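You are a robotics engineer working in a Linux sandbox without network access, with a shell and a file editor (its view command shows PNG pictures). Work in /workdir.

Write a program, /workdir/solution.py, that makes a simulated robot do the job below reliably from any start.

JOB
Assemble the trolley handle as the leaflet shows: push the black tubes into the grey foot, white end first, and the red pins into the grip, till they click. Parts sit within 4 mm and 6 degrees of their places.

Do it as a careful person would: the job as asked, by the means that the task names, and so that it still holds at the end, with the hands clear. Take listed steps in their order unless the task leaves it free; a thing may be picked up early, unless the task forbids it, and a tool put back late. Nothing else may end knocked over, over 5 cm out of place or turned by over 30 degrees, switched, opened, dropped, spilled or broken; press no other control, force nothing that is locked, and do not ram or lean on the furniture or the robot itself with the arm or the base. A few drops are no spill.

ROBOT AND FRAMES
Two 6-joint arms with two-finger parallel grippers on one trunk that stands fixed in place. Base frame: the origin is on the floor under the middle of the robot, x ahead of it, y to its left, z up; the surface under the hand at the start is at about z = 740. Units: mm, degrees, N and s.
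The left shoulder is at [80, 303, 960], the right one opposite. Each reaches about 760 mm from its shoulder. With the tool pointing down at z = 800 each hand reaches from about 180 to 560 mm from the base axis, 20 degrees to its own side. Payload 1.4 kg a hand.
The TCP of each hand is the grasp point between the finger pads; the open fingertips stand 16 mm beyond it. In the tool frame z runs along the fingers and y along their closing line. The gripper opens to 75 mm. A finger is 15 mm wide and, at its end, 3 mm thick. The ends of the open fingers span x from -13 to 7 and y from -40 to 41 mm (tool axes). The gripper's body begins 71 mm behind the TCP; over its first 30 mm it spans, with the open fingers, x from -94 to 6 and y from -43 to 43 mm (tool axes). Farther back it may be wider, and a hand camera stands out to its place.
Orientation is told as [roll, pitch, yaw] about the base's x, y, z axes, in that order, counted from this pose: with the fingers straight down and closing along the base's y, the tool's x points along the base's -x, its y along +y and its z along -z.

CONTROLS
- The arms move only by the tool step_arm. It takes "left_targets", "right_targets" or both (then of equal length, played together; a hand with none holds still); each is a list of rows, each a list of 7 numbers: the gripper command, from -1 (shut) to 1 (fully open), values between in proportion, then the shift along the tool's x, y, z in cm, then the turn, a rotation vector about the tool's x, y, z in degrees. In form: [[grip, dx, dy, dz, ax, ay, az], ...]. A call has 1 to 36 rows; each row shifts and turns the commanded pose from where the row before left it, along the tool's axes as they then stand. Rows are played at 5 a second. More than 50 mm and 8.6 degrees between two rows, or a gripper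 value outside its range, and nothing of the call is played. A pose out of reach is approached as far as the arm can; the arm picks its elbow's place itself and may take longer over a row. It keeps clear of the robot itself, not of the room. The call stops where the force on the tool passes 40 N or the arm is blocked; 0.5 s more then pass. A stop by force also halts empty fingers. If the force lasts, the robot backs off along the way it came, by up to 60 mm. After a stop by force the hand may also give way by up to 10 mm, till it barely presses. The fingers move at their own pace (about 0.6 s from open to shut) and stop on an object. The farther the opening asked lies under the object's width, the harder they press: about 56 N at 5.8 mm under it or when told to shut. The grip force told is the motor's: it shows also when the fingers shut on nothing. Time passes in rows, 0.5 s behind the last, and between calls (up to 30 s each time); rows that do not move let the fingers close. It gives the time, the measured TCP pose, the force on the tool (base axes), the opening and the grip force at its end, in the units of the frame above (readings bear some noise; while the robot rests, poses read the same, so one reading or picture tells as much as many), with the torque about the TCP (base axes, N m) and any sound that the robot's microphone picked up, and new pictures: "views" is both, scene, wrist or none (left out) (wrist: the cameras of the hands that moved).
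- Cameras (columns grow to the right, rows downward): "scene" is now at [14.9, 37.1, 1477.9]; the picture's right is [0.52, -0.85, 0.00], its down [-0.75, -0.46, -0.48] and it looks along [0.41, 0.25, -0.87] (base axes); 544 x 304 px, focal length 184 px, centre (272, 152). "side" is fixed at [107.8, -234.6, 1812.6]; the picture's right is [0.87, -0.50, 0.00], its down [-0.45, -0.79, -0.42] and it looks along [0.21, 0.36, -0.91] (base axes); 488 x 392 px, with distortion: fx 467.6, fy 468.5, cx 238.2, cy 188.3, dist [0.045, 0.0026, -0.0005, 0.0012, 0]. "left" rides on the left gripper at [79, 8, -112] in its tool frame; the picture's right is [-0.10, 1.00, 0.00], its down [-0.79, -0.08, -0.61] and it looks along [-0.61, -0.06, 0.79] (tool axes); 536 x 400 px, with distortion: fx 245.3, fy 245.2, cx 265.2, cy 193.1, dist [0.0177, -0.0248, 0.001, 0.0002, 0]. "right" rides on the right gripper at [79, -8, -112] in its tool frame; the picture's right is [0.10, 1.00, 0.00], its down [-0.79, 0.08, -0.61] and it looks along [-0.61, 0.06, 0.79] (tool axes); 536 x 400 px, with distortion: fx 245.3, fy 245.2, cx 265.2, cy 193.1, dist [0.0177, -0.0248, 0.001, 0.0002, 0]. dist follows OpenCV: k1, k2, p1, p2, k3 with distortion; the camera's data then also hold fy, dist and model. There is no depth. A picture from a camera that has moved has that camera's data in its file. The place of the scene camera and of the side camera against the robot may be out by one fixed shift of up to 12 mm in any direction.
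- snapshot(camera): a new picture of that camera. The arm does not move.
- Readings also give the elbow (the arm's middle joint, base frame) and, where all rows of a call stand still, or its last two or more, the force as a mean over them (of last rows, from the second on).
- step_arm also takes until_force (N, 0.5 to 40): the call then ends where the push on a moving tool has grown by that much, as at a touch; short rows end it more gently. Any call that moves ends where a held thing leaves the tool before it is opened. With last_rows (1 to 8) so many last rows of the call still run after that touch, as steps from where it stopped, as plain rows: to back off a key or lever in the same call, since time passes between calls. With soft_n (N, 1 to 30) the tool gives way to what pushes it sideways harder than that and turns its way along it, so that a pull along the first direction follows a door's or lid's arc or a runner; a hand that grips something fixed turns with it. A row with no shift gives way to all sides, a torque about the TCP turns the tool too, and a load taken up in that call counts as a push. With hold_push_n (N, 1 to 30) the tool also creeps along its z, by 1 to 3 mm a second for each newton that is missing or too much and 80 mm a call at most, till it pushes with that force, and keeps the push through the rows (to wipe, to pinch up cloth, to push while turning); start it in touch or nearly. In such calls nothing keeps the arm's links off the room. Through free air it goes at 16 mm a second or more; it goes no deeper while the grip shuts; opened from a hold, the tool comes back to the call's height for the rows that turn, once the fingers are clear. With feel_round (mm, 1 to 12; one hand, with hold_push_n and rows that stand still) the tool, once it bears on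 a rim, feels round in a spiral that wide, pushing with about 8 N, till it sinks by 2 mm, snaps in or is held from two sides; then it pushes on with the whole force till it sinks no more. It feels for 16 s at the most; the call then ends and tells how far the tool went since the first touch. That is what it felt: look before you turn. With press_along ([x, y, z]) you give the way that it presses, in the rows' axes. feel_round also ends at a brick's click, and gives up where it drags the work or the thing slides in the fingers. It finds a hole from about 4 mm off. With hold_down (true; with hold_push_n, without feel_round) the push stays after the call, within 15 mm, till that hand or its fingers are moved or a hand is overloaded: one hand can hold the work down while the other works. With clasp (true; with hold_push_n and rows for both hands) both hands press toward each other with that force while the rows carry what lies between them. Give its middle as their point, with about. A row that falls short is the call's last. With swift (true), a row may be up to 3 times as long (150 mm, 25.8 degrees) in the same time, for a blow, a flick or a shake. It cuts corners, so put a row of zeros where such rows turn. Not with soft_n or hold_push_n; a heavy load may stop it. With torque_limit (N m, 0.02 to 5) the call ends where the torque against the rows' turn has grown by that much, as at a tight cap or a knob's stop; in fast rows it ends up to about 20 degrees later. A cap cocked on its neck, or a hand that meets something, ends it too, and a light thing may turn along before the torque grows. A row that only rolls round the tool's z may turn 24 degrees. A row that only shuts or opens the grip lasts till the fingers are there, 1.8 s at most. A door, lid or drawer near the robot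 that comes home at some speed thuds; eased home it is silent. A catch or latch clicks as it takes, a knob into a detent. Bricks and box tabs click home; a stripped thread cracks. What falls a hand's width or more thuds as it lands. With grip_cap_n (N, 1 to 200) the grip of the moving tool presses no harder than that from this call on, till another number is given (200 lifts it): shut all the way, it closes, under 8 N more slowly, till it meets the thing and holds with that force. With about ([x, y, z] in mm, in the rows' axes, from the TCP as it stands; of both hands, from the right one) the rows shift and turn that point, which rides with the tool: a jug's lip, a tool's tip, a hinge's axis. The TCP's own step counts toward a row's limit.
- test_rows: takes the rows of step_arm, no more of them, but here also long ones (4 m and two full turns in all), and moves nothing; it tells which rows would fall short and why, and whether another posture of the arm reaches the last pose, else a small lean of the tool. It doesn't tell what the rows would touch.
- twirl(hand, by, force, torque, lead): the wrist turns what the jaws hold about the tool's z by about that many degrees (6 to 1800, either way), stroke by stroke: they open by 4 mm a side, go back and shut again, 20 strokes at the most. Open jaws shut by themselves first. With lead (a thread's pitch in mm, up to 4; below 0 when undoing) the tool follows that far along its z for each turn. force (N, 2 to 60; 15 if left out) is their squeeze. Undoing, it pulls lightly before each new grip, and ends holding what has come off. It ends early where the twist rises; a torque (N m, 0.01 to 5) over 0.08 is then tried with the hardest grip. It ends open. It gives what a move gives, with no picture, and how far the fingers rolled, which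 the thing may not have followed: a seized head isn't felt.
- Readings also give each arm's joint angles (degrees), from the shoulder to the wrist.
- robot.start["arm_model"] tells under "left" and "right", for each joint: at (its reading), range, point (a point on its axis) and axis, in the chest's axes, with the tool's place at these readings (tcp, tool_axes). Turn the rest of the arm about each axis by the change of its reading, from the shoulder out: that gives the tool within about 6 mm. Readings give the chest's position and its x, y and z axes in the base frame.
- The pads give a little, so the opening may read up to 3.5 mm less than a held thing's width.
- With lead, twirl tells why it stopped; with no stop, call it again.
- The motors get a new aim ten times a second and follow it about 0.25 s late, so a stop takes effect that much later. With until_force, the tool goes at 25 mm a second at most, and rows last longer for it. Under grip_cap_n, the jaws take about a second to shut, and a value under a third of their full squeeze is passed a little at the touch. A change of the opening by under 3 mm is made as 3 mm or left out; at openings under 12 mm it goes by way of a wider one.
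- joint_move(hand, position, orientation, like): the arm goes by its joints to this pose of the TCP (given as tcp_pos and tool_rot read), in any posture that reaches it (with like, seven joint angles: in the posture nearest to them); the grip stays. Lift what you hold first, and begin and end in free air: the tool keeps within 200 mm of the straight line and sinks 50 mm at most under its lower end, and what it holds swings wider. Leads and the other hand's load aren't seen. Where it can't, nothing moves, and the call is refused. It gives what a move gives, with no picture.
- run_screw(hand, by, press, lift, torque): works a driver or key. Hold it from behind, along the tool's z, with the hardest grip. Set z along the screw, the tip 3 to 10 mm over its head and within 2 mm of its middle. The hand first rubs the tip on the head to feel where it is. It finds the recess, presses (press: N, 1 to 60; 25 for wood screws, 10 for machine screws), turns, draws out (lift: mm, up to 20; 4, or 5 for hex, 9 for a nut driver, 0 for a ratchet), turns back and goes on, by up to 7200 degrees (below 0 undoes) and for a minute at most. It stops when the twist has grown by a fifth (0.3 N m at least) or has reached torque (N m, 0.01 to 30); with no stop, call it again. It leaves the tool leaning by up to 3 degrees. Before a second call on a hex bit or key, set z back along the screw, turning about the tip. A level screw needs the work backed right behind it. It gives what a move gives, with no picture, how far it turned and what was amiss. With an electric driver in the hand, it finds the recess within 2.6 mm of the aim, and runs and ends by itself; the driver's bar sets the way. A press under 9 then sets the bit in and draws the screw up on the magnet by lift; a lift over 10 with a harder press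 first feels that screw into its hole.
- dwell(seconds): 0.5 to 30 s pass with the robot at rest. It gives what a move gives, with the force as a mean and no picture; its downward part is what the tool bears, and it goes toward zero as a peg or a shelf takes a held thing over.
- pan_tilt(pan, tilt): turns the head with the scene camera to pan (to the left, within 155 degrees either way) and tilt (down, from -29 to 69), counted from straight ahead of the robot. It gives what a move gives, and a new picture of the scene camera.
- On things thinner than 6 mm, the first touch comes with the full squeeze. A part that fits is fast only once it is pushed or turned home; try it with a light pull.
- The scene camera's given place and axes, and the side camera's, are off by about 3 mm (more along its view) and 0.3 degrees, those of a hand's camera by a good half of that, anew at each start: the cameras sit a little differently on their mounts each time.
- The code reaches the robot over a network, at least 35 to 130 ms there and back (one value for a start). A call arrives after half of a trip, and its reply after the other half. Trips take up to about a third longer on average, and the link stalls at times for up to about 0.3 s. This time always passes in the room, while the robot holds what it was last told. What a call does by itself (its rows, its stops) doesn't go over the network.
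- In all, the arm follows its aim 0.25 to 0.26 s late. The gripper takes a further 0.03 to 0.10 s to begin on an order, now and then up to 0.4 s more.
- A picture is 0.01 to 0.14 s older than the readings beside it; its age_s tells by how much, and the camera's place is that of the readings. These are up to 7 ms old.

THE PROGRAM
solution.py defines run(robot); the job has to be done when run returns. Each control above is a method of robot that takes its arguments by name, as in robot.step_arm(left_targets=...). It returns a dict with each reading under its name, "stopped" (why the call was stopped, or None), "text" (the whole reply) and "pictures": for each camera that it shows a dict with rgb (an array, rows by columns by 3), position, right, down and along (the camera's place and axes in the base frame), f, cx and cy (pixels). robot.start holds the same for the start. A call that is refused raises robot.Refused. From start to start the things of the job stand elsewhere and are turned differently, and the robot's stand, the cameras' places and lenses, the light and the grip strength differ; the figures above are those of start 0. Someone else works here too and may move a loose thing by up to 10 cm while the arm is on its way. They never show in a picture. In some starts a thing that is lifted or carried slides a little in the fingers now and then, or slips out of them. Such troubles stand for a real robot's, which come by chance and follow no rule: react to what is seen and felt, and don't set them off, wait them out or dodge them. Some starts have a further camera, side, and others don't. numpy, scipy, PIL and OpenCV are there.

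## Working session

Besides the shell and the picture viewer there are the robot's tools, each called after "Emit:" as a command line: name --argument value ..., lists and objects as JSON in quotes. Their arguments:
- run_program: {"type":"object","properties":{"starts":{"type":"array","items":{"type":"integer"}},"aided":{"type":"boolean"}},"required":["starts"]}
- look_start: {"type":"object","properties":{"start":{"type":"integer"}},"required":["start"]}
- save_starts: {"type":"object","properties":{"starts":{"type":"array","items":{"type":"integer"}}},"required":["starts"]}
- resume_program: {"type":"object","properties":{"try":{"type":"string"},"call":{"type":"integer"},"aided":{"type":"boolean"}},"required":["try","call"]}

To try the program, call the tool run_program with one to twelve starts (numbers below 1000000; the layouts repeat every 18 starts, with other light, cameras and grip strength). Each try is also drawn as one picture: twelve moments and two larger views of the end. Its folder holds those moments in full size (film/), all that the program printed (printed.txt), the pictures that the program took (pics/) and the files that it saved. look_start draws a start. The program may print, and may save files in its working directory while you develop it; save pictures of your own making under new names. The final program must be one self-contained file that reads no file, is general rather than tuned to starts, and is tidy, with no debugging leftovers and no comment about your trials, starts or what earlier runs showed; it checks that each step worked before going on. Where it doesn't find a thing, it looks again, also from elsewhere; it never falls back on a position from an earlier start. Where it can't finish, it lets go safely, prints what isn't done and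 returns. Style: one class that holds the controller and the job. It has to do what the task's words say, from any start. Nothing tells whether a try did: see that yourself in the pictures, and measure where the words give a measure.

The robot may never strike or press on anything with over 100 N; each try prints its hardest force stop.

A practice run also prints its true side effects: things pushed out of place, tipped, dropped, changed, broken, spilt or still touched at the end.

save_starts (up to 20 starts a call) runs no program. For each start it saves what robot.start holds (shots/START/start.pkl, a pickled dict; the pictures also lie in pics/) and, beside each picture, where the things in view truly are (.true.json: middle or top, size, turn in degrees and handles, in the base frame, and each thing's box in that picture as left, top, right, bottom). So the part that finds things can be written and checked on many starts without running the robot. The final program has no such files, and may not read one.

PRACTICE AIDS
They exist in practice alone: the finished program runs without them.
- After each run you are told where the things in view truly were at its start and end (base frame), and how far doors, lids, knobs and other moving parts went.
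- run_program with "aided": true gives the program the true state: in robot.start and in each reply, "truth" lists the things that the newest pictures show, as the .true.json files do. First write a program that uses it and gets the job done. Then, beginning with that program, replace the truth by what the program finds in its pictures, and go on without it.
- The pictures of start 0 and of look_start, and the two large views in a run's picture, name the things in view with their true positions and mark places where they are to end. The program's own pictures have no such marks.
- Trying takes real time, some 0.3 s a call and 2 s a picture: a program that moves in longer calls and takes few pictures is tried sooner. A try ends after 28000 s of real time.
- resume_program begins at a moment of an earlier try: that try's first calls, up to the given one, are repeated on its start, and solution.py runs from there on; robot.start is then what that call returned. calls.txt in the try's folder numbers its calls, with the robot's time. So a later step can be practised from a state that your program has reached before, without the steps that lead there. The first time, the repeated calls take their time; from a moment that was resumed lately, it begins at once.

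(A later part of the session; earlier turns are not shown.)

```bash
cd /workdir && cat src/c_vision.py src/d_state.py
```

```text
# ---------------------------------------------------------------- pictures

GAMMA = 2.2
CELL = 2.5
GRID = np.stack(np.meshgrid(np.arange(40, 900, CELL), np.arange(-760, 760, CELL), indexing='ij'), -1)


def cell_of(points):
    cells = np.round((np.asarray(points)[..., :2] - GRID[0, 0]) / CELL).astype(int)
    return np.clip(cells[..., 0], 0, GRID.shape[0] - 1), np.clip(cells[..., 1], 0, GRID.shape[1] - 1)


def outline_of(cells):
    """The convex outline, in mm, of grid cells as OpenCV lists them."""
    return GRID[tuple(cv2.approxPolyDP(cv2.convexHull(cells), 0.8, True)[:, 0, ::-1].T)]


def ramp(value, start, end):
    return np.clip((value - start) / (end - start), 0, 1).astype(np.float32)


def make_view(picture):
    pose = shift(*picture['position'])
    u, _, v = np.linalg.svd(np.c_[picture['right'], picture['down'], picture['along']])
    pose[:3, :3] = u @ v
    rgb = picture['rgb'].astype(np.float32)
    return NS(rgb=rgb, pose=pose, size=np.array(rgb.shape[1::-1]), maps={}, dist=np.asarray(picture.get('dist', np.zeros(5)), float),
              focal=np.array([picture['f'], picture.get('fy', picture['f'])]), centre=np.array([picture['cx'], picture['cy']]) - 0.5)


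def read_colours(view, bare):
    """Sort the pixels by colour, against the mat's as it shows where the table is expected to be bare."""
    soft = cv2.GaussianBlur(view.rgb, (0, 0), 0.6)
    logs = np.log(soft + 8)
    blue, red, light = logs[..., 2] - logs[..., 0], logs[..., 0] - logs[..., 1], logs.mean(2)
    lit = light > np.log(45)
    sample = bare & lit if (bare & lit).sum() > 500 else lit
    sample = sample & (blue >= np.percentile(blue[sample], 40))
    blue, light = blue - np.median(blue[sample]), light - np.median(light[sample])
    grey = (blue < -0.15) & (light > -1.2)
    depth = np.clip(-np.median(blue[grey]), 0.25, 0.6) if grey.sum() > 500 else 0.35
    red = red - (np.median(red[grey]) if grey.sum() > 500 else 0)
    plain = ((np.abs(blue) < 0.2 * depth) & (np.abs(light) < 0.45)).astype(np.float32)
    near = cv2.blur(np.dstack([light * plain, plain]), (41, 41))
    view.light = light - near[..., 0] / (near[..., 1] + 0.05)
    view.warmth = -blue / depth
    view.mat = ramp(np.maximum(1.6 * view.warmth, 0) + 1.25 * np.abs(view.light), 0.9, 0.45)
    view.red = ramp(red, 0.08, 0.4) * ramp(view.warmth * depth - red, depth + 0.15, depth)
    view.shades = np.dstack([view.rgb.mean(2), 0.7 * (soft[..., 2] - soft[..., 0]), view.rgb[..., 0] - view.rgb[..., 1]]).astype(np.float32)


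def project(view, points):
    """Pixels of points given in the camera's frame."""
    z = np.maximum(points[..., 2], 1.0)
    x, y = points[..., 0] / z, points[..., 1] / z
    r2 = np.minimum(x * x + y * y, 2.6)
    k1, k2, p1, p2, k3 = view.dist
    radial = 1 + r2 * (k1 + r2 * (k2 + r2 * k3))
    bent = np.stack([x * radial + 2 * p1 * x * y + p2 * (r2 + 2 * x * x), y * radial + p1 * (r2 + 2 * y * y) + 2 * p2 * x * y], -1)
    return bent * view.focal + view.centre


def paint(view, solids, T, canvas=None):
    """Fill the outlines of convex solids whose frame stands at T in the camera's."""
    if canvas is None:
        canvas = np.zeros(view.rgb.shape[:2], np.uint8)
    for solid in solids:
        p = apply(T, solid)
        ahead, behind = p[p[:, 2] > 8], p[p[:, 2] <= 8]
        if len(ahead) and len(behind):
            a, b = np.repeat(ahead, len(behind), 0), np.tile(behind, (len(ahead), 1))
            ahead = np.vstack([ahead, a + (b - a) * ((a[:, 2] - 8) / (a[:, 2] - b[:, 2]))[:, None]])
        if len(ahead):
            cv2.fillConvexPoly(canvas, cv2.convexHull(np.clip(project(view, ahead) * 8, -1e5, 1e5).astype(np.int32)), 1, shift=3)
    return canvas


def grown(mask, radius):
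    return cv2.dilate(mask.astype(np.uint8), cv2.getStructuringElement(cv2.MORPH_ELLIPSE, (2 * radius + 1, 2 * radius + 1)))


def lookup(image, pixels):
    out = cv2.remap(image, pixels.reshape(len(pixels), -1, 2).astype(np.float32), None, cv2.INTER_LINEAR, borderValue=0)
    return out.reshape(pixels.shape[:-1] + image.shape[2:])


def pixel_rates(view, T, points):
    """How the points' pixels move with a twist of their frame."""
    p = apply(T, points)
    by_shift = np.stack([(project(view, p + 0.2 * way) - project(view, p)) / 0.2 for way in T[:3, :3].T], 2)
    return np.concatenate([by_shift, np.radians(np.cross(points[:, None], by_shift))], 2)


def visible_edges(view, shape, T, others=()):
    """The edge points that the camera sees of a shape at T; others lists (solids, pose, margin) of what may hide them."""
    eye = inv(T)[:3, 3]
    sight = eye - shape.point
    distance = np.linalg.norm(sight, axis=1)
    facing = np.einsum('nk,njk->nj', sight / distance[:, None], shape.faces)
    rim = (facing[:, 0] * facing[:, 1] < 0) & ~shape.hollow
    p = apply(T, shape.point)
    pixel = project(view, p)
    ok = np.where(shape.smooth, rim, facing.max(1) > np.where(shape.drawn, 0.25, 0.02))
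    ok &= (p[:, 2] > 25) & (pixel > 5).all(1) & (pixel < view.size - 6).all(1)
    if shape.colour == 'silver':
        ok &= shape.point[:, 2] > shape.rest - 0.1
    i = np.flatnonzero(ok)
    for body, pose, margin in others:
        if len(i):
            back = inv(pose)
            i = i[~ray_hits(body, back[:3, 3], apply(back, p[i]), 1 - 1 / distance[i], margin)]
    if len(i):
        i = i[~ray_hits(shape.body, eye, shape.point[i], 1 - 0.6 / distance[i], -0.1)]
    tangent = (project(view, apply(T, shape.point[i] + 0.2 * shape.along[i])) - pixel[i]) / 0.2
    span = np.linalg.norm(tangent, axis=1)
    i, tangent, span = i[span > 0.05], tangent[span > 0.05], span[span > 0.05]
    if len(i) < 6:
        return None
    tangent /= span[:, None]
    normal = np.c_[-tangent[:, 1], tangent[:, 0]]
    across = (np.c_[normal / view.focal, np.zeros(len(i))] * p[i, 2:]) @ T[:3, :3]
    outline = shape.body if shape.colour != 'silver' else faces_of([block(shape.boxes[0][:2], shape.boxes[0][2:], (shape.rest - 0.1, shape.rest))])
    solid = [ray_hits(outline, eye, shape.point[i] + s * 1.2 * across, 9.0) for s in (1, -1)]
    normal[solid[0] & ~solid[1]] *= -1
    return NS(index=i, point=shape.point[i], pixel=pixel[i], normal=normal, tangent=tangent, border=solid[0] != solid[1], length=span * shape.length[i])


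def ground_of(view, shape):
    """How much each pixel looks like the ground that this shape stands out from."""
    return 1 - view.red if shape.colour == 'red' else view.mat


def edge_map(view, shape, blur):
    """Per pixel the slope of the ground and the doubled direction of any edge, both about 1 on a clean edge."""
    key = (shape.colour == 'red', blur)
    if key not in view.maps:
        ground = ground_of(view, shape)
        dx, dy = (cv2.Sobel(view.shades[..., :2], cv2.CV_32F, a, b) / 8 for a, b in ((1, 0), (0, 1)))
        power = (dx * dx + dy * dy).sum(2) + 20
        layers = [cv2.Sobel(ground, cv2.CV_32F, a, b) / 8 for a, b in ((1, 0), (0, 1))]
        layers += [(dx * dx - dy * dy).sum(2) / power / 3, (2 * dx * dy).sum(2) / power / 3]
        view.maps[key] = cv2.GaussianBlur(np.dstack(layers), (0, 0), blur) * np.float32(2.5 * np.hypot(blur, 1))
    return view.maps[key]


def search_pose(view, shape, T, edges, spread):
    """The twist, within a covariance, that lays these edges best on the picture's: sampling from coarse to fine."""
    rng = np.random.default_rng(0)
    weight = edges.length * np.where(edges.border, 1, 0.4)
    k = rng.choice(len(weight), 240, p=weight / weight.sum())
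    point, normal = edges.point[k], edges.normal[k]
    wanted = np.c_[normal * edges.border[k, None], 0.5 * (normal[:, 0] ** 2 - normal[:, 1] ** 2), normal.prod(1)].astype(np.float32)
    rates = pixel_rates(view, T, point)
    across = np.einsum('nk,nkj->nj', normal, rates)
    width = np.sqrt(np.einsum('ni,ij,nj->n', across, spread, across).mean())
    whiten = np.linalg.inv(np.linalg.cholesky(spread))
    best, cloud, count = np.zeros((1, 6)), spread, 2500 if width > 4 else 500
    for blur in [b for b in (6.0, 4.0, 2.5) if b < width / 1.5][:3] + [1.5, 1.0, 1.0]:
        twists = np.vstack([best, best[rng.integers(len(best), size=count)] + rng.multivariate_normal(np.zeros(6), cloud, count)])
        moved = point + twists[:, None, :3] + np.cross(np.radians(twists[:, None, 3:]), point)
        pixels = project(view, apply(T, moved).astype(np.float32))
        score = np.einsum('mnk,nk->m', lookup(edge_map(view, shape, blur), pixels), wanted) / len(k) - 0.004 * ((twists @ whiten.T) ** 2).sum(1)
        order = np.argsort(-score)
        best, count = twists[order[:6]], 500
        cloud = 0.5 * np.cov(twists[order[:25]].T) + 0.001 * spread
    return best[0]


def match_edges(view, shape, edges, reach, crowded):
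    """For each edge point the offset to the picture's nearest edge along its normal, and a weight."""
    steps = np.arange(-reach - 2.5, reach + 2.6, 0.5)
    line = edges.pixel[:, None] + steps[None, :, None] * edges.normal[:, None]
    shades = sum(lookup(view.shades, line + t * edges.tangent[:, None]) for t in (-1.2, 0, 1.2)) / 3
    slope = (shades[:, 7:-3] - shades[:, 3:-7]) / 2
    linear = (np.maximum(shades[..., 0], 1) / 128) ** GAMMA * 64 / GAMMA
    strength, sharp = np.hypot(slope[..., 0], slope[..., 1]), np.hypot(linear[:, 7:-3] - linear[:, 3:-7], 0.5 * slope[..., 1])
    if shape.colour == 'red':
        strength = sharp = np.maximum(-slope[..., 2], 0) * edges.border[:, None]
    steps = steps[5:-5]
    peak = np.zeros(sharp.shape, bool)
    peak[:, 1:-1] = (sharp[:, 1:-1] >= sharp[:, :-2]) & (sharp[:, 1:-1] > sharp[:, 2:])
    trust = peak * (strength > 2) * strength ** 2 / (strength ** 2 + 25)
    rows, k = np.arange(len(trust)), np.clip((trust * np.exp(-(steps / reach) ** 2)).argmax(1), 1, len(steps) - 2)
    a, b, c = (sharp[rows, k + j] for j in (-1, 0, 1))
    offset = np.clip(steps[k] + 0.25 * (a - c) / np.minimum(a - 2 * b + c, -1e-6), -reach, reach)
    gaps = edges.pixel[:, None] - edges.pixel[None]
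    aside, ahead = (np.abs(np.einsum('ijk,ik->ij', gaps, way)) for way in (edges.normal, edges.tangent))
    twin = ((aside > 0.3) & (aside < 2.2) & (ahead < edges.length / 2 + 0.5) & (np.abs(edges.normal @ edges.normal.T) > 0.9)).any(1)
    weight = trust[rows, k] * edges.length * np.where(twin, 0.3 * edges.border, 1) * np.where(crowded, 0.5, 1)
    return offset, weight


def fit_pose(view, shape, T, spread, others, clutter):
    """Refine a shape's pose on the picture's edges. Gives the twist, its information, and how well the outline agrees."""
    twist, prior = np.zeros(6), np.linalg.inv(spread)
    edges = visible_edges(view, shape, T, others)
    if edges is None:
        return None
    across = np.einsum('nk,nkj->nj', edges.normal, pixel_rates(view, T, edges.point))
    if np.einsum('ni,ij,nj->n', across, spread, across).max() > 1:
        twist = search_pose(view, shape, T, edges, spread)
    for reach in (3.0, 2.0, 1.5):
        now = T @ from_twist(twist)
        edges = visible_edges(view, shape, now, others)
        if edges is None:
            return None
        outside = edges.pixel + 3 * edges.normal
        crowded = lookup(clutter, outside) > 0
        offset, weight = match_edges(view, shape, edges, reach, crowded)
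        across = np.einsum('nk,nkj->nj', edges.normal, pixel_rates(view, now, edges.point))
        step = np.zeros(6)
        for _ in range(3):
            w = weight / (1 + ((offset - across @ step) / (0.3 * reach)) ** 2) ** 2
            information = across.T @ (across * w[:, None])
            pull = across.T @ (w * offset) + information @ twist
            step = np.linalg.solve(information + prior, pull) - twist
        twist = twist + step
    clear = edges.border & (~crowded | (shape.colour == 'red'))
    ground = ground_of(view, shape)
    contrast = lookup(ground, outside) - lookup(ground, edges.pixel - 2 * edges.normal)
    met = (weight > 0) & (np.abs(offset - across @ step) < 1)
    seen = edges.length[clear].sum()
    return NS(twist=twist, information=information, pull=pull, seen=seen, length=edges.length.sum(),
              agreement=(edges.length * (met | (contrast > 0.5)))[clear].sum() / max(seen, 1e-6),
              support=(edges.length * met).sum() / edges.length.sum())


def top_view(view, camera, image, height):
    """A picture as it falls on the level plane at some height over the table."""
    points = apply(inv(camera), np.dstack([GRID, np.full(GRID.shape[:2], TABLE + height)]))
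    return lookup(image.astype(np.float32), np.where(points[..., 2:] > 20, project(view, points), -9))


def footprint(shape, T, canvas, origin=GRID[0, 0], value=1):
    for box in shape.boxes:
        corners = (apply(T, block(box[:2], box[2:], [0]))[:, :2] - origin) / CELL
        cv2.fillConvexPoly(canvas, cv2.convexHull(np.round(corners[:, ::-1] * 16).astype(np.int32)), value, shift=4)
    return canvas


def stencil(shape, yaw, ring):
    """Weights of the cells inside a footprint and of those in a band round it."""
    half = int((np.abs(shape.boxes).max() * 1.15 + ring) / CELL) + 2
    cells = np.stack(np.meshgrid(*[np.arange(-half, half + 1) * CELL] * 2, indexing='ij'), -1) @ turn('z', yaw)[:2, :2]
    gap = np.min([np.maximum(np.maximum(b[0] - cells[..., 0], cells[..., 0] - b[1]), np.maximum(b[2] - cells[..., 1], cells[..., 1] - b[3]))
                  for b in shape.boxes], 0)
    inside, band = ramp(gap, 0.5, -2.0), ramp(gap, 0, 2.5) * ramp(gap, ring + 1, ring - 1)
    return inside / inside.sum(), band / band.sum()


def find_shape(view, camera, shape, usable):
    """Where on the table a shape's outline fits the picture best: a list of (score, pose)."""
    wood = ramp(view.warmth, 1.4, 1.9) * (1 - view.red)
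    neutral = (1 - view.mat) * (1 - view.red) * (1 - wood)
    solid = {'dark': neutral * np.maximum(ramp(view.light, 0.1, -0.15), 0.3), 'silver': neutral * ramp(view.light, -0.3, 0),
             'red': view.red, 'wood': wood}[shape.colour]
    heights = {'silver': [2 * shape.rest], 'red': [shape.rest]}.get(shape.colour, [0, 2 * shape.rest])
    known = np.min([top_view(view, camera, usable, h) for h in heights], 0)
    filled = np.min([top_view(view, camera, solid, h) for h in heights], 0) * known
    rows, columns = np.nonzero(cv2.blur(filled, (3, 3)) > 0.3)
    if not len(rows):
        return []
    window = np.s_[max(rows.min() - 20, 0):rows.max() + 20, max(columns.min() - 20, 0):columns.max() + 20]
    around = filled if shape.colour != 'red' else np.maximum(filled, cv2.blur(top_view(view, camera, 1 - view.mat, 0), (25, 25)) * known - 0.25)
    evidence, bare = (filled + 0.3 * (1 - known))[window], (around + 0.15 * (1 - known))[window]
    ring = 4 if shape.colour == 'red' else 8

    def scores(yaw):
        inside, band = stencil(shape, yaw, ring)
        return cv2.filter2D(evidence, -1, inside, borderType=cv2.BORDER_CONSTANT) - cv2.filter2D(bare, -1, band, borderType=cv2.BORDER_CONSTANT)

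    mirrored = len(shape.boxes) == 1
    yaws = np.arange(-90, 90, 2.5) if mirrored else np.arange(-180, 180, 15.0 if shape.colour == 'red' else 4.0)
    best, best_yaw = np.full(evidence.shape, -9, np.float32), np.zeros(evidence.shape)
    for yaw in yaws:
        score = scores(yaw)
        best_yaw[score > best] = yaw
        best = np.maximum(best, score)
    found = []
    for _ in range(5):
        cell = np.unravel_index(best.argmax(), best.shape)
        T = flat(*GRID[window][cell], TABLE + shape.rest, best_yaw[cell])
        found.append((float(best[cell]), T))
        best[grown(footprint(shape, T, np.zeros(best.shape, np.uint8), GRID[window][0, 0]), 6) > 0] = -9
    return found


# ---------------------------------------------------------------- the controller and the job

PARTS = ('foot', 'outer 1', 'outer 2', 'bezel', 'inner 1', 'inner 2', 'grip', 'pin 1', 'pin 2')
THINGS = PARTS + ('block',)
JOINT_FRICTION = np.array([0.2, 0.58, 0.2, 0.15, 0.32, 0.25])
JOINT_SAG = np.array([0.0, -0.35, 0.6, 0.0, 0.0, 0.0])
JOINT_GIVE = np.array([0.05, 0.06, 0.06, 0.6, 0.5, 0.5])
JOINT_PLAY = np.array([0.06, 0.06, 0.06, 0.12, 0.12, 0.12])
FREE = 1e3
HOVER = 60.0
WEIGHT = 0.7
HOLD_DOWN = 16.0

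# Where a part can be gripped: x, y, the jaws' turn in the part's frame, and the width between the pads.
PLACES = dict(foot=[(x, 2.85, 0, 34.3) for x in (0, -15, 15, -30, 30)],
              bezel=[(x, -2.25, 0, 25.5) for x in (0, -15, 15, -30, 30)],
              grip=[(x, -24.1, 0, 29.8) for x in (0, -15, 15, -30, 30)] + [(x, 10, 90, 30.8) for x in (-SOCKET, SOCKET)],
              outer=[(0, y, 90, 26) for y in range(-90, 91, 30)],
              inner=[(0, y, 90, 21) for y in range(-120, 121, 30)],
              pin=[(0, -10.75, 90, 15)])


# For each kind of part: the y of its seat in the foot's frame, and how far it slides from the first touch to there.
SEATS = dict(outer=(-105.5, 29.5), bezel=(-214.9, 20.6), inner=(-135.0, 229.4), grip=(-280.0, 29.0), pin=(-255.5, 21.5))


class Trouble(Exception):
    """A step did not come out as planned."""


def kind_of(name):
    return name.split()[0]


class Assembler:
    """Keeps one estimate of both arms' errors and of every part's pose, and builds the handle with it."""

    def __init__(self, robot):
        self.robot = robot
        self.reply = robot.start
        self.shapes = part_shapes()
        self.frames, self.P = {}, np.zeros((0, 0))
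        self.command = {hand: read_pose(robot.start, hand) for hand in HANDS}
        self.grip = dict.fromkeys(HANDS, 1.0)
        self.views = {}
        self.mat = self.table = np.zeros(GRID.shape[:2], np.uint8)
        self.walls = []
        self.fixtures, self.site, self.snapped, self.troubled = None, None, False, False
        self.finger_skin = skin(finger_solids(0.1), 6)
        self.arm_skin = [(k, skin([solid], 22)) for k, solid in LOWER_ARM + [(6, solid) for solid in PALM]]
        for hand in HANDS:
            self.add_frame(hand + ' base', None, arm_base(hand) @ from_twist([7, 0, -1, 0, -0.9, 0]), [11, 7, 4, 0.3, 0.4, 0.3])
            arm = self.add_frame(hand, hand + ' base', np.eye(4), np.r_[0.5, 0.5, 0.5, 3, 2, 3, 0.5 * JOINT_GIVE, JOINT_PLAY])
            arm.errors, arm.q = np.r_[JOINT_SAG, JOINT_GIVE, np.zeros(6)], inverse(hand, self.command[hand])
            arm.aim, arm.heading, arm.bias, arm.burden = arm.q, np.zeros(6), np.zeros(6), None
            self.add_frame(hand + ' eye', hand, None, [1.5, 1.5, 1.5, 0.25, 0.25, 0.25])
        for name in THINGS:
            thing = self.add_frame(name, None, None, np.zeros(6))
            thing.shape, thing.seen, thing.missed, thing.facing = self.shapes[kind_of(name)], -1.0, -1.0, 0.0
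            thing.line, thing.spin, thing.home = None, 0.0, False
        self.take(robot.start)

    # ---- the estimate: a tree of frames with one covariance over all their errors

    def add_frame(self, name, parent, T, sigma):
        size, count = len(self.P), len(sigma)
        self.P = np.pad(self.P, (0, count))
        self.P[size:, size:] = np.diag(np.square(sigma))
        self.frames[name] = NS(parent=parent, T=T, slot=np.arange(size, size + count), rates=np.eye(6))
        return self.frames[name]

    def pose(self, name, within=None):
        T = np.eye(4)
        while name:
            T, name = self.frames[name].T @ T, self.frames[name].parent
        return inv(self.pose(within)) @ T if within else T

    def rates(self, name, within=None):
        """How the frame's own twist, as seen from another frame, depends on all errors."""
        J, T, link = np.zeros((6, len(self.P))), np.eye(4), name
        while link:
            frame = self.frames[link]
            J[:, frame.slot] = adjoint(inv(T)) @ frame.rates
            T, link = frame.T @ T, frame.parent
        return J - adjoint(self.pose(within, name)) @ self.rates(within) if within else J

    def spread(self, name, within=None):
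        J = self.rates(name, within)
        return J @ self.P @ J.T

    def fuse(self, J, information, pull):
        gain = self.P @ J.T @ np.linalg.inv(np.eye(len(J)) + information @ J @ self.P @ J.T)
        step = gain @ pull
        self.P = self.P - gain @ information @ J @ self.P
        self.P = (self.P + self.P.T) / 2
        for name, frame in self.frames.items():
            if name in HANDS:
                frame.errors = frame.errors + step[frame.slot]
                self.pose_arm(name)
            elif frame.T is not None:
                frame.T = frame.T @ from_twist(step[frame.slot])

    def constrain(self, name, within, T, sigma):
        information = np.diag(1 / np.square(sigma, dtype=float))
        self.fuse(self.rates(name, within), information, information @ to_twist(inv(self.pose(name, within)) @ T))

    def loosen(self, name, sigma):
        slot = self.frames[name].slot
        self.P[slot, slot] += np.square(sigma)

    def slacken(self, name, slide, pivot):
        """Allow for a held part's sliding and pivoting between the pads."""
        slot, J = self.frames[name].slot, adjoint(inv(self.frames[name].T) @ shift(0, 0, 10))
        self.P[np.ix_(slot, slot)] += J @ np.diag(np.square([slide, 0.1, slide, 0.1, pivot, 0.1])) @ J.T

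    def attach(self, name, parent):
        """Let a thing ride with another frame from now on."""
        frame, change = self.frames[name], np.eye(len(self.P))
        change[frame.slot] = self.rates(name, parent)
        frame.T, frame.parent = self.pose(name, parent), parent
        self.P = change @ self.P @ change.T

    def put(self, name, parent, T, sigma):
        """Forget where a thing was and set it anew."""
        frame = self.frames[name]
        frame.T, frame.parent = T, parent
        self.P[frame.slot] = self.P[:, frame.slot] = 0
        self.loosen(name, sigma)

    def lay(self, name, T, shift_sigma, turn_sigma):
        shape = self.frames[name].shape
        give = (0.3, 2.5, 0.1) if shape.colour == 'red' else (0.15, 0.1, 0.2)
        self.put(name, None, flat(T[0, 3], T[1, 3], TABLE + shape.rest, yaw_of(T)), [shift_sigma, shift_sigma, *give, turn_sigma])

    def pose_arm(self, hand):
        arm = self.frames[hand]
        offset, give, play = arm.errors.reshape(3, 6)
        arm.true_q = arm.q + offset + give * arm.load + play
        frames = joint_frames(hand, arm.true_q)
        J, back = jacobian(hand, frames), frames[-1][:3, :3].T
        J = np.vstack([np.radians(back @ J[:3]), back @ J[3:]])
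        arm.T, arm.rates = inv(arm_base(hand)) @ frames[-1], np.hstack([J, J * arm.load, J])

    def take(self, reply):
        """Bring the estimate up to a reply of the robot."""
        self.reply = reply
        for hand in HANDS:
            arm, read = self.frames[hand], read_pose(reply, hand)
            q = inverse(hand, read)
            kept = np.exp(-np.linalg.norm(q - arm.q) / 20)
            play = arm.slot[12:]
            arm.errors[12:] *= kept
            self.P[play] *= kept
            self.P[:, play] *= kept
            self.P[play, play] += (1 - kept ** 2) * JOINT_PLAY ** 2
            arm.q, arm.lead, arm.width = q, inverse(hand, self.command[hand]) - q, reply[hand + '_gripper_width']
            arm.load = own_weight(hand, joint_frames(hand, q)) - JOINT_SPRING * (arm.lead - np.clip(arm.lead, -JOINT_FRICTION - 0.2, JOINT_FRICTION + 0.2))
            self.pose_arm(hand)
            if self.frames[hand + ' eye'].T is None and hand in reply['pictures']:
                self.frames[hand + ' eye'].T = inv(read) @ make_view(reply['pictures'][hand]).pose

    def known(self):
        return [name for name in THINGS if self.frames[self.root(name)].T is not None]

    def root(self, name):
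        while self.frames[name].parent in THINGS:
            name = self.frames[name].parent
        return name

    def members(self, name):
        return [other for other in self.known() if self.root(other) == self.root(name)]

    def holder(self, name):
        return self.frames[self.root(name)].parent

    def loose(self, name):
        return self.frames[name].parent is None and all(self.frames[other].parent != name for other in THINGS)
```

```bash
cd /workdir && cat src/e_see.py src/f_move.py
```

```text
    # ---- seeing

    def robot_solids(self, own=None):
        """The robot and tall fixtures as (solids, pose, margin); the arm that carries the camera is not in its view."""
        solids = [(faces_of([BASE_PLATE] + [solid for solid in self.fixtures or [] if own and np.ptp(solid[:, 2]) > 200]), np.eye(4), 10.0)]
        for hand in HANDS:
            arm = self.frames[hand]
            solids.append((faces_of(finger_solids(arm.width) + PALM), self.pose(hand), 1.5 if hand == own else 3.0))
            if hand != own:
                solids.append((faces_of(arm_solids(hand, arm.true_q)), self.pose(hand + ' base') @ inv(arm_base(hand)), 5.0))
        return solids

    def prepare(self, camera_name):
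        view = make_view(self.reply['pictures'][camera_name])
        view.hand = camera_name if camera_name in HANDS else None
        view.robot, view.clock = self.robot_solids(view.hand), self.reply['clock']
        back = inv(self.camera(view))
        view.covered = np.zeros(view.rgb.shape[:2], np.uint8)
        for body, T, _ in view.robot:
            paint(view, body.solids, back @ T, view.covered)
        patch = prism(outline_of(cv2.findNonZero(self.table)), 0) if self.table.any() else block((280, 560), (-300, 200), [TABLE])
        read_colours(view, (paint(view, [patch], back) > 0) & (view.covered == 0))
        self.views[camera_name] = view
        return view

    def camera(self, view):
        return self.pose(view.hand + ' eye') if view.hand else view.pose

    def painted(self, view, names):
        canvas, back = view.covered.copy(), inv(self.camera(view))
        for name in names:
            paint(view, self.frames[name].shape.bulk.solids, back @ self.pose(name), canvas)
        return canvas

    def in_the_way(self, view, but=()):
        back = inv(self.camera(view))
        things = [(self.frames[name].shape.bulk, self.pose(name), 0.7) for name in self.known() if name not in but]
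        return [(body, back @ T, margin) for body, T, margin in view.robot + things]

    def align_camera(self, view, names):
        """Lay several things on the picture as one, where each alone could be taken for its neighbour."""
        eye, clouds = view.hand + ' eye', []
        anchor = min(names, key=lambda name: np.linalg.norm(self.pose(name, eye)[:3, 3]))
        T = self.pose(anchor, eye)
        for name in names:
            edges = visible_edges(view, self.frames[name].shape, self.pose(name, eye), self.in_the_way(view, [name]))
            if edges is not None:
                clouds.append((apply(self.pose(name, anchor), edges.point), edges.normal, edges.border, edges.length))
        if not clouds:
            return
        edges = NS(**dict(zip(('point', 'normal', 'border', 'length'), map(np.concatenate, zip(*clouds)))))
        across = np.einsum('nk,nkj->nj', edges.normal, pixel_rates(view, T, edges.point))
        spread = self.spread(anchor, eye) + 0.01 * np.eye(6)
        if edges.length.sum() > 150 and np.einsum('ni,ij,nj->n', across, spread, across).mean() > 9:
            twist = search_pose(view, self.shapes['foot'], T, edges, 1.5 * spread)
            information = across.T @ (across * edges.length[:, None]) / edges.length.sum() / 3
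            self.fuse(self.rates(anchor, eye), information, information @ twist)

    def fit(self, view, name, T=None, doubt=np.zeros(6)):
        eye = view.hand + ' eye'
        spread = 2 * self.spread(name, eye) + np.diag(np.square([0.1, 0.1, 0.1, 0.03, 0.03, 0.03]) + np.square(doubt))
        clutter = grown(self.painted(view, [other for other in self.known() if other != name]), 2)
        return fit_pose(view, self.frames[name].shape, self.pose(name, eye) if T is None else T, spread, self.in_the_way(view, [name]), clutter)

    def measure(self, view, name):
        """Fit one thing to a hand's picture and take the result in. Tells whether it agreed, or None where too little shows."""
        thing, fit = self.frames[name], self.fit(view, name)
        if fit is None or fit.seen < (25 if thing.shape.colour == 'red' else 70):
            return None
        if fit.agreement < (0.8 if self.loose(name) else 0.6):
            thing.missed = view.clock
            return False
        floor = np.diag(np.square([0.2, 0.2, 0.2, 0.1, 0.2, 0.1]))
        soften = np.linalg.inv(4 * np.eye(6) + fit.information @ floor)
        self.fuse(self.rates(name, view.hand + ' eye'), soften @ fit.information, soften @ fit.pull)
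        thing.seen = view.clock
        if thing.parent is None:
            self.check_facing(view, name, fit)
        return True

    def check_facing(self, view, name, fit):
        """Weigh whether a nearly symmetric part lies as thought or turned end for end."""
        thing = self.frames[name]
        T = self.pose(name, view.hand + ' eye') if view.hand else inv(view.pose) @ self.pose(name)
        if kind_of(name) == 'outer':
            for end in (1, -1):
                pixels = project(view, apply(T, block([0], end * np.arange(96, 128.0), [8.5])))
                shown = lookup((view.covered == 0).astype(np.float32), pixels) > 0.9
                white = (shown & (lookup(view.light, pixels) > 0.12) & (lookup(view.warmth, pixels) > 0.5)).any()
                thing.facing += end * (1.5 if white else -0.8 * shown.all()) * (2 if view.hand else 1)
        elif not self.loose(name):
            thing.facing = 2 * self.pose(name)[:3, 1] @ self.site[:3, 1]
        elif kind_of(name) in ('foot', 'bezel') and fit and fit.length > 350 and thing.facing < 6:
            rival = self.fit(view, name, T @ turn('z', 180), [1, 2, 0, 0, 0, 0.5])
            thing.facing += (fit.support - rival.support) * fit.length / 30 if rival else 0
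        if thing.facing < -1:
            self.lay(name, self.pose(name) @ turn('z', 180), 6, 2)
            thing.facing = -thing.facing
        thing.facing = min(thing.facing, 6)

    def study(self, hand, first=()):
        """Take in all that the newest picture of a hand shows."""
        view = self.prepare(hand)
        eye = hand + ' eye'
        near = sorted((np.linalg.norm(self.pose(name, eye)[:3, 3]), name) for name in self.known())
        near = [name for distance, name in near if distance < 520 and name not in first]
        groups = {}
        for name in list(first) + near:
            if kind_of(name) != 'pin':
                groups.setdefault(None if self.loose(name) else self.root(name), []).append(name)
        for names in groups.values():
            if len(names) > 1:
                self.align_camera(view, names)
        for name in sorted(list(first) + near, key=lambda name: kind_of(name) == 'pin'):
            if self.measure(view, name) is False and self.frames[name].parent is None:
                self.refind(view, name)
        return view

    def usable(self, view, names):
        """The pixels in which the named things are to be sought: on the table, and not explained by anything else."""
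        back = inv(self.camera(view))
        off_table = paint(view, [prism(outline_of(cv2.findNonZero(self.table)), 0)], back) == 0
        others = [name for name in self.known() if self.root(name) not in names and self.frames[name].seen >= self.frames[name].missed]
        return grown(off_table | self.painted(view, others), 4 if view.hand else 1) == 0

    def refind(self, view, name):
        """Seek a thing anywhere in a hand's picture; keep its old pose unless the new one is borne out."""
        thing = self.frames[name]
        before = thing.T, self.P.copy(), thing.facing
        for score, T in find_shape(view, self.camera(view), thing.shape, self.usable(view, [name]))[:2]:
            if score < 0.5:
                break
            if thing.T is not None and len(thing.shape.boxes) == 1 and T[:3, 1] @ thing.T[:3, 1] < 0:
                T = T @ turn('z', 180)
            self.lay(name, T, 4, 10 if thing.shape.colour == 'red' else 2)
            thing.facing = 0.0
            if self.measure(view, name):
                return True
            thing.T, self.P, thing.facing = before[0], before[1].copy(), before[2]
        return False

    def note_mat(self, view):
        """Add what a picture shows of the mat to the known extent of the table."""
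        bare = (view.mat > 0.8) & (np.abs(view.warmth) < 0.3) & (view.covered == 0)
        bare = top_view(view, self.camera(view), cv2.erode(bare.astype(np.uint8), np.ones((3, 3))), 0) > 0.9
        if view.hand:
            bare &= np.linalg.norm(GRID - self.camera(view)[:2, 3], axis=2) < 350
        bare = cv2.morphologyEx(bare.astype(np.uint8), cv2.MORPH_OPEN, np.ones((7, 7)))
        _, labels, stats, _ = cv2.connectedComponentsWithStats(grown(self.mat | bare, 10))
        self.mat = (self.mat | bare) & (labels == 1 + stats[1:, cv2.CC_STAT_AREA].argmax())
        self.table = cv2.fillConvexPoly(np.zeros_like(self.mat), cv2.convexHull(cv2.findNonZero(self.mat)), 1)

    def read_scene(self, names):
        """Set the named things where the head's picture shows them."""
        view = self.prepare('scene')
        self.note_mat(view)
        usable, found = self.usable(view, names), []
        for kind in {kind_of(name) for name in names}:
            least = 0.2 if kind == 'pin' else 0.52
            found += [(score, kind, T) for score, T in find_shape(view, view.pose, self.shapes[kind], usable) if score > least]
        taken, names = np.zeros_like(self.table), list(names)
        for _, kind, T in sorted(found, key=lambda item: -item[0]):
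            area = footprint(self.shapes[kind], T, np.zeros_like(taken))
            name = next((name for name in names if kind_of(name) == kind), None)
            if name and (area & taken).sum() < 0.2 * area.sum():
                names.remove(name)
                taken |= area
                self.lay(name, T, 6, 12 if kind == 'pin' else 2)
                self.frames[name].facing, self.frames[name].seen, self.frames[name].missed = 0.0, -1.0, -1.0
                self.check_facing(view, name, None)
        if self.fixtures is None:
            self.note_fixtures(view)
            self.note_walls()

    def note_fixtures(self, view):
        """Whatever else stands on the table, as upright prisms round what it hides of the mat."""
        strange = top_view(view, view.pose, (view.mat < 0.3) & (grown(self.painted(view, self.known()), 3) == 0), 0) > 0.9
        strange = cv2.morphologyEx(strange & cv2.erode(self.table, np.ones((5, 5))), cv2.MORPH_OPEN, np.ones((13, 13)))
        self.fixtures = [prism(outline_of(blob), 270 if cv2.contourArea(blob) * CELL ** 2 > 25000 else 70)
                         for blob in cv2.findContours(strange, cv2.RETR_EXTERNAL, cv2.CHAIN_APPROX_SIMPLE)[0]]

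    def note_walls(self):
        """The bench stands in a corner: walls rise behind its far and left edges, and furniture adjoins its right one."""
        middle, size, yaw = cv2.minAreaRect(outline_of(cv2.findNonZero(self.table)).astype(np.float32))
        yaw += 90 * (size[0] > size[1])
        bench = flat(*middle, TABLE, yaw + 180 * (turn('z', yaw)[:2, 0] @ middle < 0))
        depth, width = min(size) / 2, max(size) / 2
        self.walls = [apply(bench, block(*box)) for box in (((depth, depth + 200), (-1500, 1500), (0, 800)),
                                                            ((-1500, 1500), (width, width + 200), (0, 800)),
                                                            ((-depth, depth), (-width - 200, -width), (0, 100)))]

    # ---- moving

    def true_joints(self, hand, T):
        return inverse(hand, arm_base(hand) @ inv(self.pose(hand + ' base')) @ T)

    def joints_for(self, hand, T, push):
        """The joint readings that put a hand truly at T, and how far beyond them the soft joints must be told to go for a push."""
        arm, q = self.frames[hand], self.true_joints(hand, T)
        frames = joint_frames(hand, q)
        offset, give, play = arm.errors.reshape(3, 6)
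        if arm.burden is not None:
            push = push + wrench(T, apply(T, arm.burden), (0, 0, WEIGHT))
        torque = push @ jacobian(hand, frames) / 1000
        error = offset + give * (own_weight(hand, frames) - torque) + play * np.exp(-np.linalg.norm(q - arm.true_q) / 20)
        return q - error, torque / JOINT_SPRING

    def row(self, hand, A, B):
        step = to_twist(inv(A) @ B)
        return [self.grip[hand], *(step[:3] / 10).tolist(), *step[3:].tolist()]

    def send(self, paths):
        """Play paths of commanded joint angles, one for each hand that moves."""
        rows = {hand: [] for hand in paths}
        for i in range(max(map(len, paths.values()))):
            ends = {hand: (inverse(hand, self.command[hand]), path[min(i, len(path) - 1)]) for hand, path in paths.items()}
            steps = np.array([to_twist(inv(self.command[hand]) @ forward(hand, goal)) for hand, (_, goal) in ends.items()])
            count = int((np.linalg.norm(steps.reshape(-1, 2, 3), axis=2) / (46, 8)).max()) + 1
            for hand, (start, goal) in ends.items():
                for share in np.arange(1, count + 1) / count:
                    T = forward(hand, start + share * (goal - start))
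                    rows[hand].append(self.row(hand, self.command[hand], T))
                    self.command[hand] = T
        total = len(next(iter(rows.values())))
        for batch in np.array_split(np.arange(total), (total + 35) // 36):
            self.step({hand: [rows[hand][i] for i in batch] for hand in paths})

    def step(self, rows, views='none'):
        reply = self.robot.step_arm(**{hand + '_targets': rows[hand] for hand in rows}, views=views)
        self.snapped |= 'snap' in reply['text']
        why = reply['stopped'] or ('out of reach' in reply['text'] and 'out of reach')
        if why:
            for hand in rows:
                arm = self.frames[hand]
                self.command[hand] = read_pose(reply, hand)
                arm.aim, arm.heading, arm.bias = inverse(hand, self.command[hand]), np.zeros(6), np.zeros(6)
        self.take(reply)
        if why:
            raise Trouble(why)

    def follow(self, ways, pushes=None):
        """Lead hands through true poses, ahead of the joints' friction; pushes lists the wrench to exert at each pose."""
        paths = {}
        for hand, poses in ways.items():
            arm, paths[hand] = self.frames[hand], []
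            before = arm.q
            for T, push in zip(poses, (pushes or {}).get(hand, np.zeros((len(poses), 6)))):
                goal, lead = self.joints_for(hand, T, push)
                arm.heading = np.clip(arm.heading + (goal - before) / 0.15, -1, 1)
                arm.bias = arm.bias * np.exp(-np.linalg.norm(goal - before) / 80)
                arm.aim = before = goal
                paths[hand].append(np.clip(goal + lead + arm.bias + arm.heading * JOINT_FRICTION, JOINT_LOW - 3, JOINT_HIGH + 3))
        self.send(paths)

    def settle(self, hand, T, point=(0, 0, 10), tolerance=1.3):
        """Correct in free air till a point that rides with the tool is where it would be with the tool at T."""
        arm = self.frames[hand]
        for _ in range(4):
            if np.linalg.norm(apply(self.pose(hand), point) - apply(T, point)) < tolerance:
                break
            short = arm.aim - arm.q
            arm.bias = arm.bias + short * np.where(short * arm.heading > 0, 0.7, 0.3)
            self.follow({hand: [T, T]})

    def move(self, hand, T, pace=10.0):
        self.follow({hand: glide(hand, self.pose(hand), T, pace) + [T]})

    def set_jaws(self, hand, width):
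        self.grip[hand] = float(np.clip(width / 37.5 - 1, -1, 1))
        self.step({hand: [[self.grip[hand]] + [0.0] * 6] * 2})

    def look(self, hand, first=()):
        self.step({hand: [[self.grip[hand]] + [0.0] * 6]}, views='wrist')
        return self.study(hand, first)

    # ---- keeping clear

    def load_of(self, hand):
        return [name for name in self.known() if self.holder(name) == hand]

    def surroundings(self, hand=None, but=()):
        """All that an arm has to keep clear of; without a hand, the other arm is taken to be out of the way."""
        things = [apply(self.pose(name), solid) for name in self.known() if name not in but for solid in self.frames[name].shape.bulk.solids]
        rest = [BASE_PLATE] + self.walls + (self.fixtures or [])
        if hand:
            other = self.frames[OTHER[hand]]
            rest += [apply(self.pose(OTHER[hand]), solid) for solid in finger_solids(other.width) + PALM]
            rest += [apply(self.pose(OTHER[hand] + ' base') @ inv(arm_base(OTHER[hand])), solid) for solid in arm_solids(OTHER[hand], other.true_q)]
        return faces_of(things + rest, [0] * len(things) + [6] * len(rest))

    def spare(self, hand, T):
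        q = self.true_joints(hand, T)
        return np.minimum(spare_of(q - self.frames[hand].errors[:6] - JOINT_GIVE * (0, 8, 5, 0, 0, 0)), q[..., 2] - JOINT_LOW[2])

    def fingers(self, T, width):
        return apply(T, self.finger_skin + np.sign(self.finger_skin) * (0, width / 2, 0))

    def room(self, hand, T, width, world, cargo=np.zeros((0, 3))):
        """The least clearance of a hand at T and of the points that it carries; negative where it would touch."""
        frames = joint_frames(hand, self.true_joints(hand, T))
        base = T @ inv(frames[-1])
        body = np.vstack([apply(base @ frames[k], points) for k, points in self.arm_skin])
        near = np.vstack([self.fingers(T, width), apply(T, cargo)])
        return min(distance_to(world, near).min(), distance_to(world, body).min() - 3, body[:, 2].min() - TABLE - 4)

    def allowed(self, hand, poses):
        """Whether the robot would lead a hand through these poses without stopping short of its own body."""
        poses = poses[::-(len(poses) // 30 + 1)][::-1]
        way = [self.command[hand]] + [forward(hand, self.joints_for(hand, T, np.zeros(6))[0]) for T in poses]
        return 'short' not in self.robot.test_rows(**{hand + '_targets': [self.row(hand, A, B) for A, B in zip(way, way[1:])]})['text']

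    def travel(self, hand, T):
        """Go to a pose in free air, over whatever lies between."""
        load, start = self.load_of(hand), self.pose(hand)
        cargo = np.vstack([np.zeros((0, 3))] + [apply(self.pose(name, hand), self.frames[name].shape.skin) for name in load])
        world, width = self.surroundings(hand, load), self.frames[hand].width
        room = min(12, *(self.room(hand, end, width, world, cargo) for end in (start, T))) - 1
        spare = min(0, *(self.spare(hand, end) for end in (start, T))) - 1
        outside = [shift(max(330 - P[0, 3], 0)) @ P for P in (start, T)]
        for lift in (0, 30, 70, 140, 220):
            for via in ([], outside, [outside[0], ready_pose(hand, 0), outside[1]]):
                top = min(start[2, 3], T[2, 3]) + lift
                stops = [start] + [shift(0, 0, max(top - P[2, 3], 0)) @ P for P in [start] + via + [T]] + [T]
                legs = [glide(hand, A, B) for A, B in zip(stops, stops[1:]) if np.abs(A - B).max() > 1e-3] or [[T]]
                poses = sum(legs, [])
                if (self.spare(hand, np.array(poses)).min() > spare and all(self.room(hand, P, width, world, cargo) > room for P in poses)
                        and self.allowed(hand, poses)):
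                    for batch in [poses] if len(poses) < 34 else legs:
                        self.follow({hand: batch + [batch[-1]]})
                    return
        raise Trouble('no free way for the %s hand' % hand)

    def park(self, hand):
        rest = pointing(260, 470 * SIDE[hand], 950, 25 * SIDE[hand], 10)
        if np.linalg.norm(self.pose(hand)[:3, 3] - rest[:3, 3]) > 50:
            self.travel(hand, rest)
```

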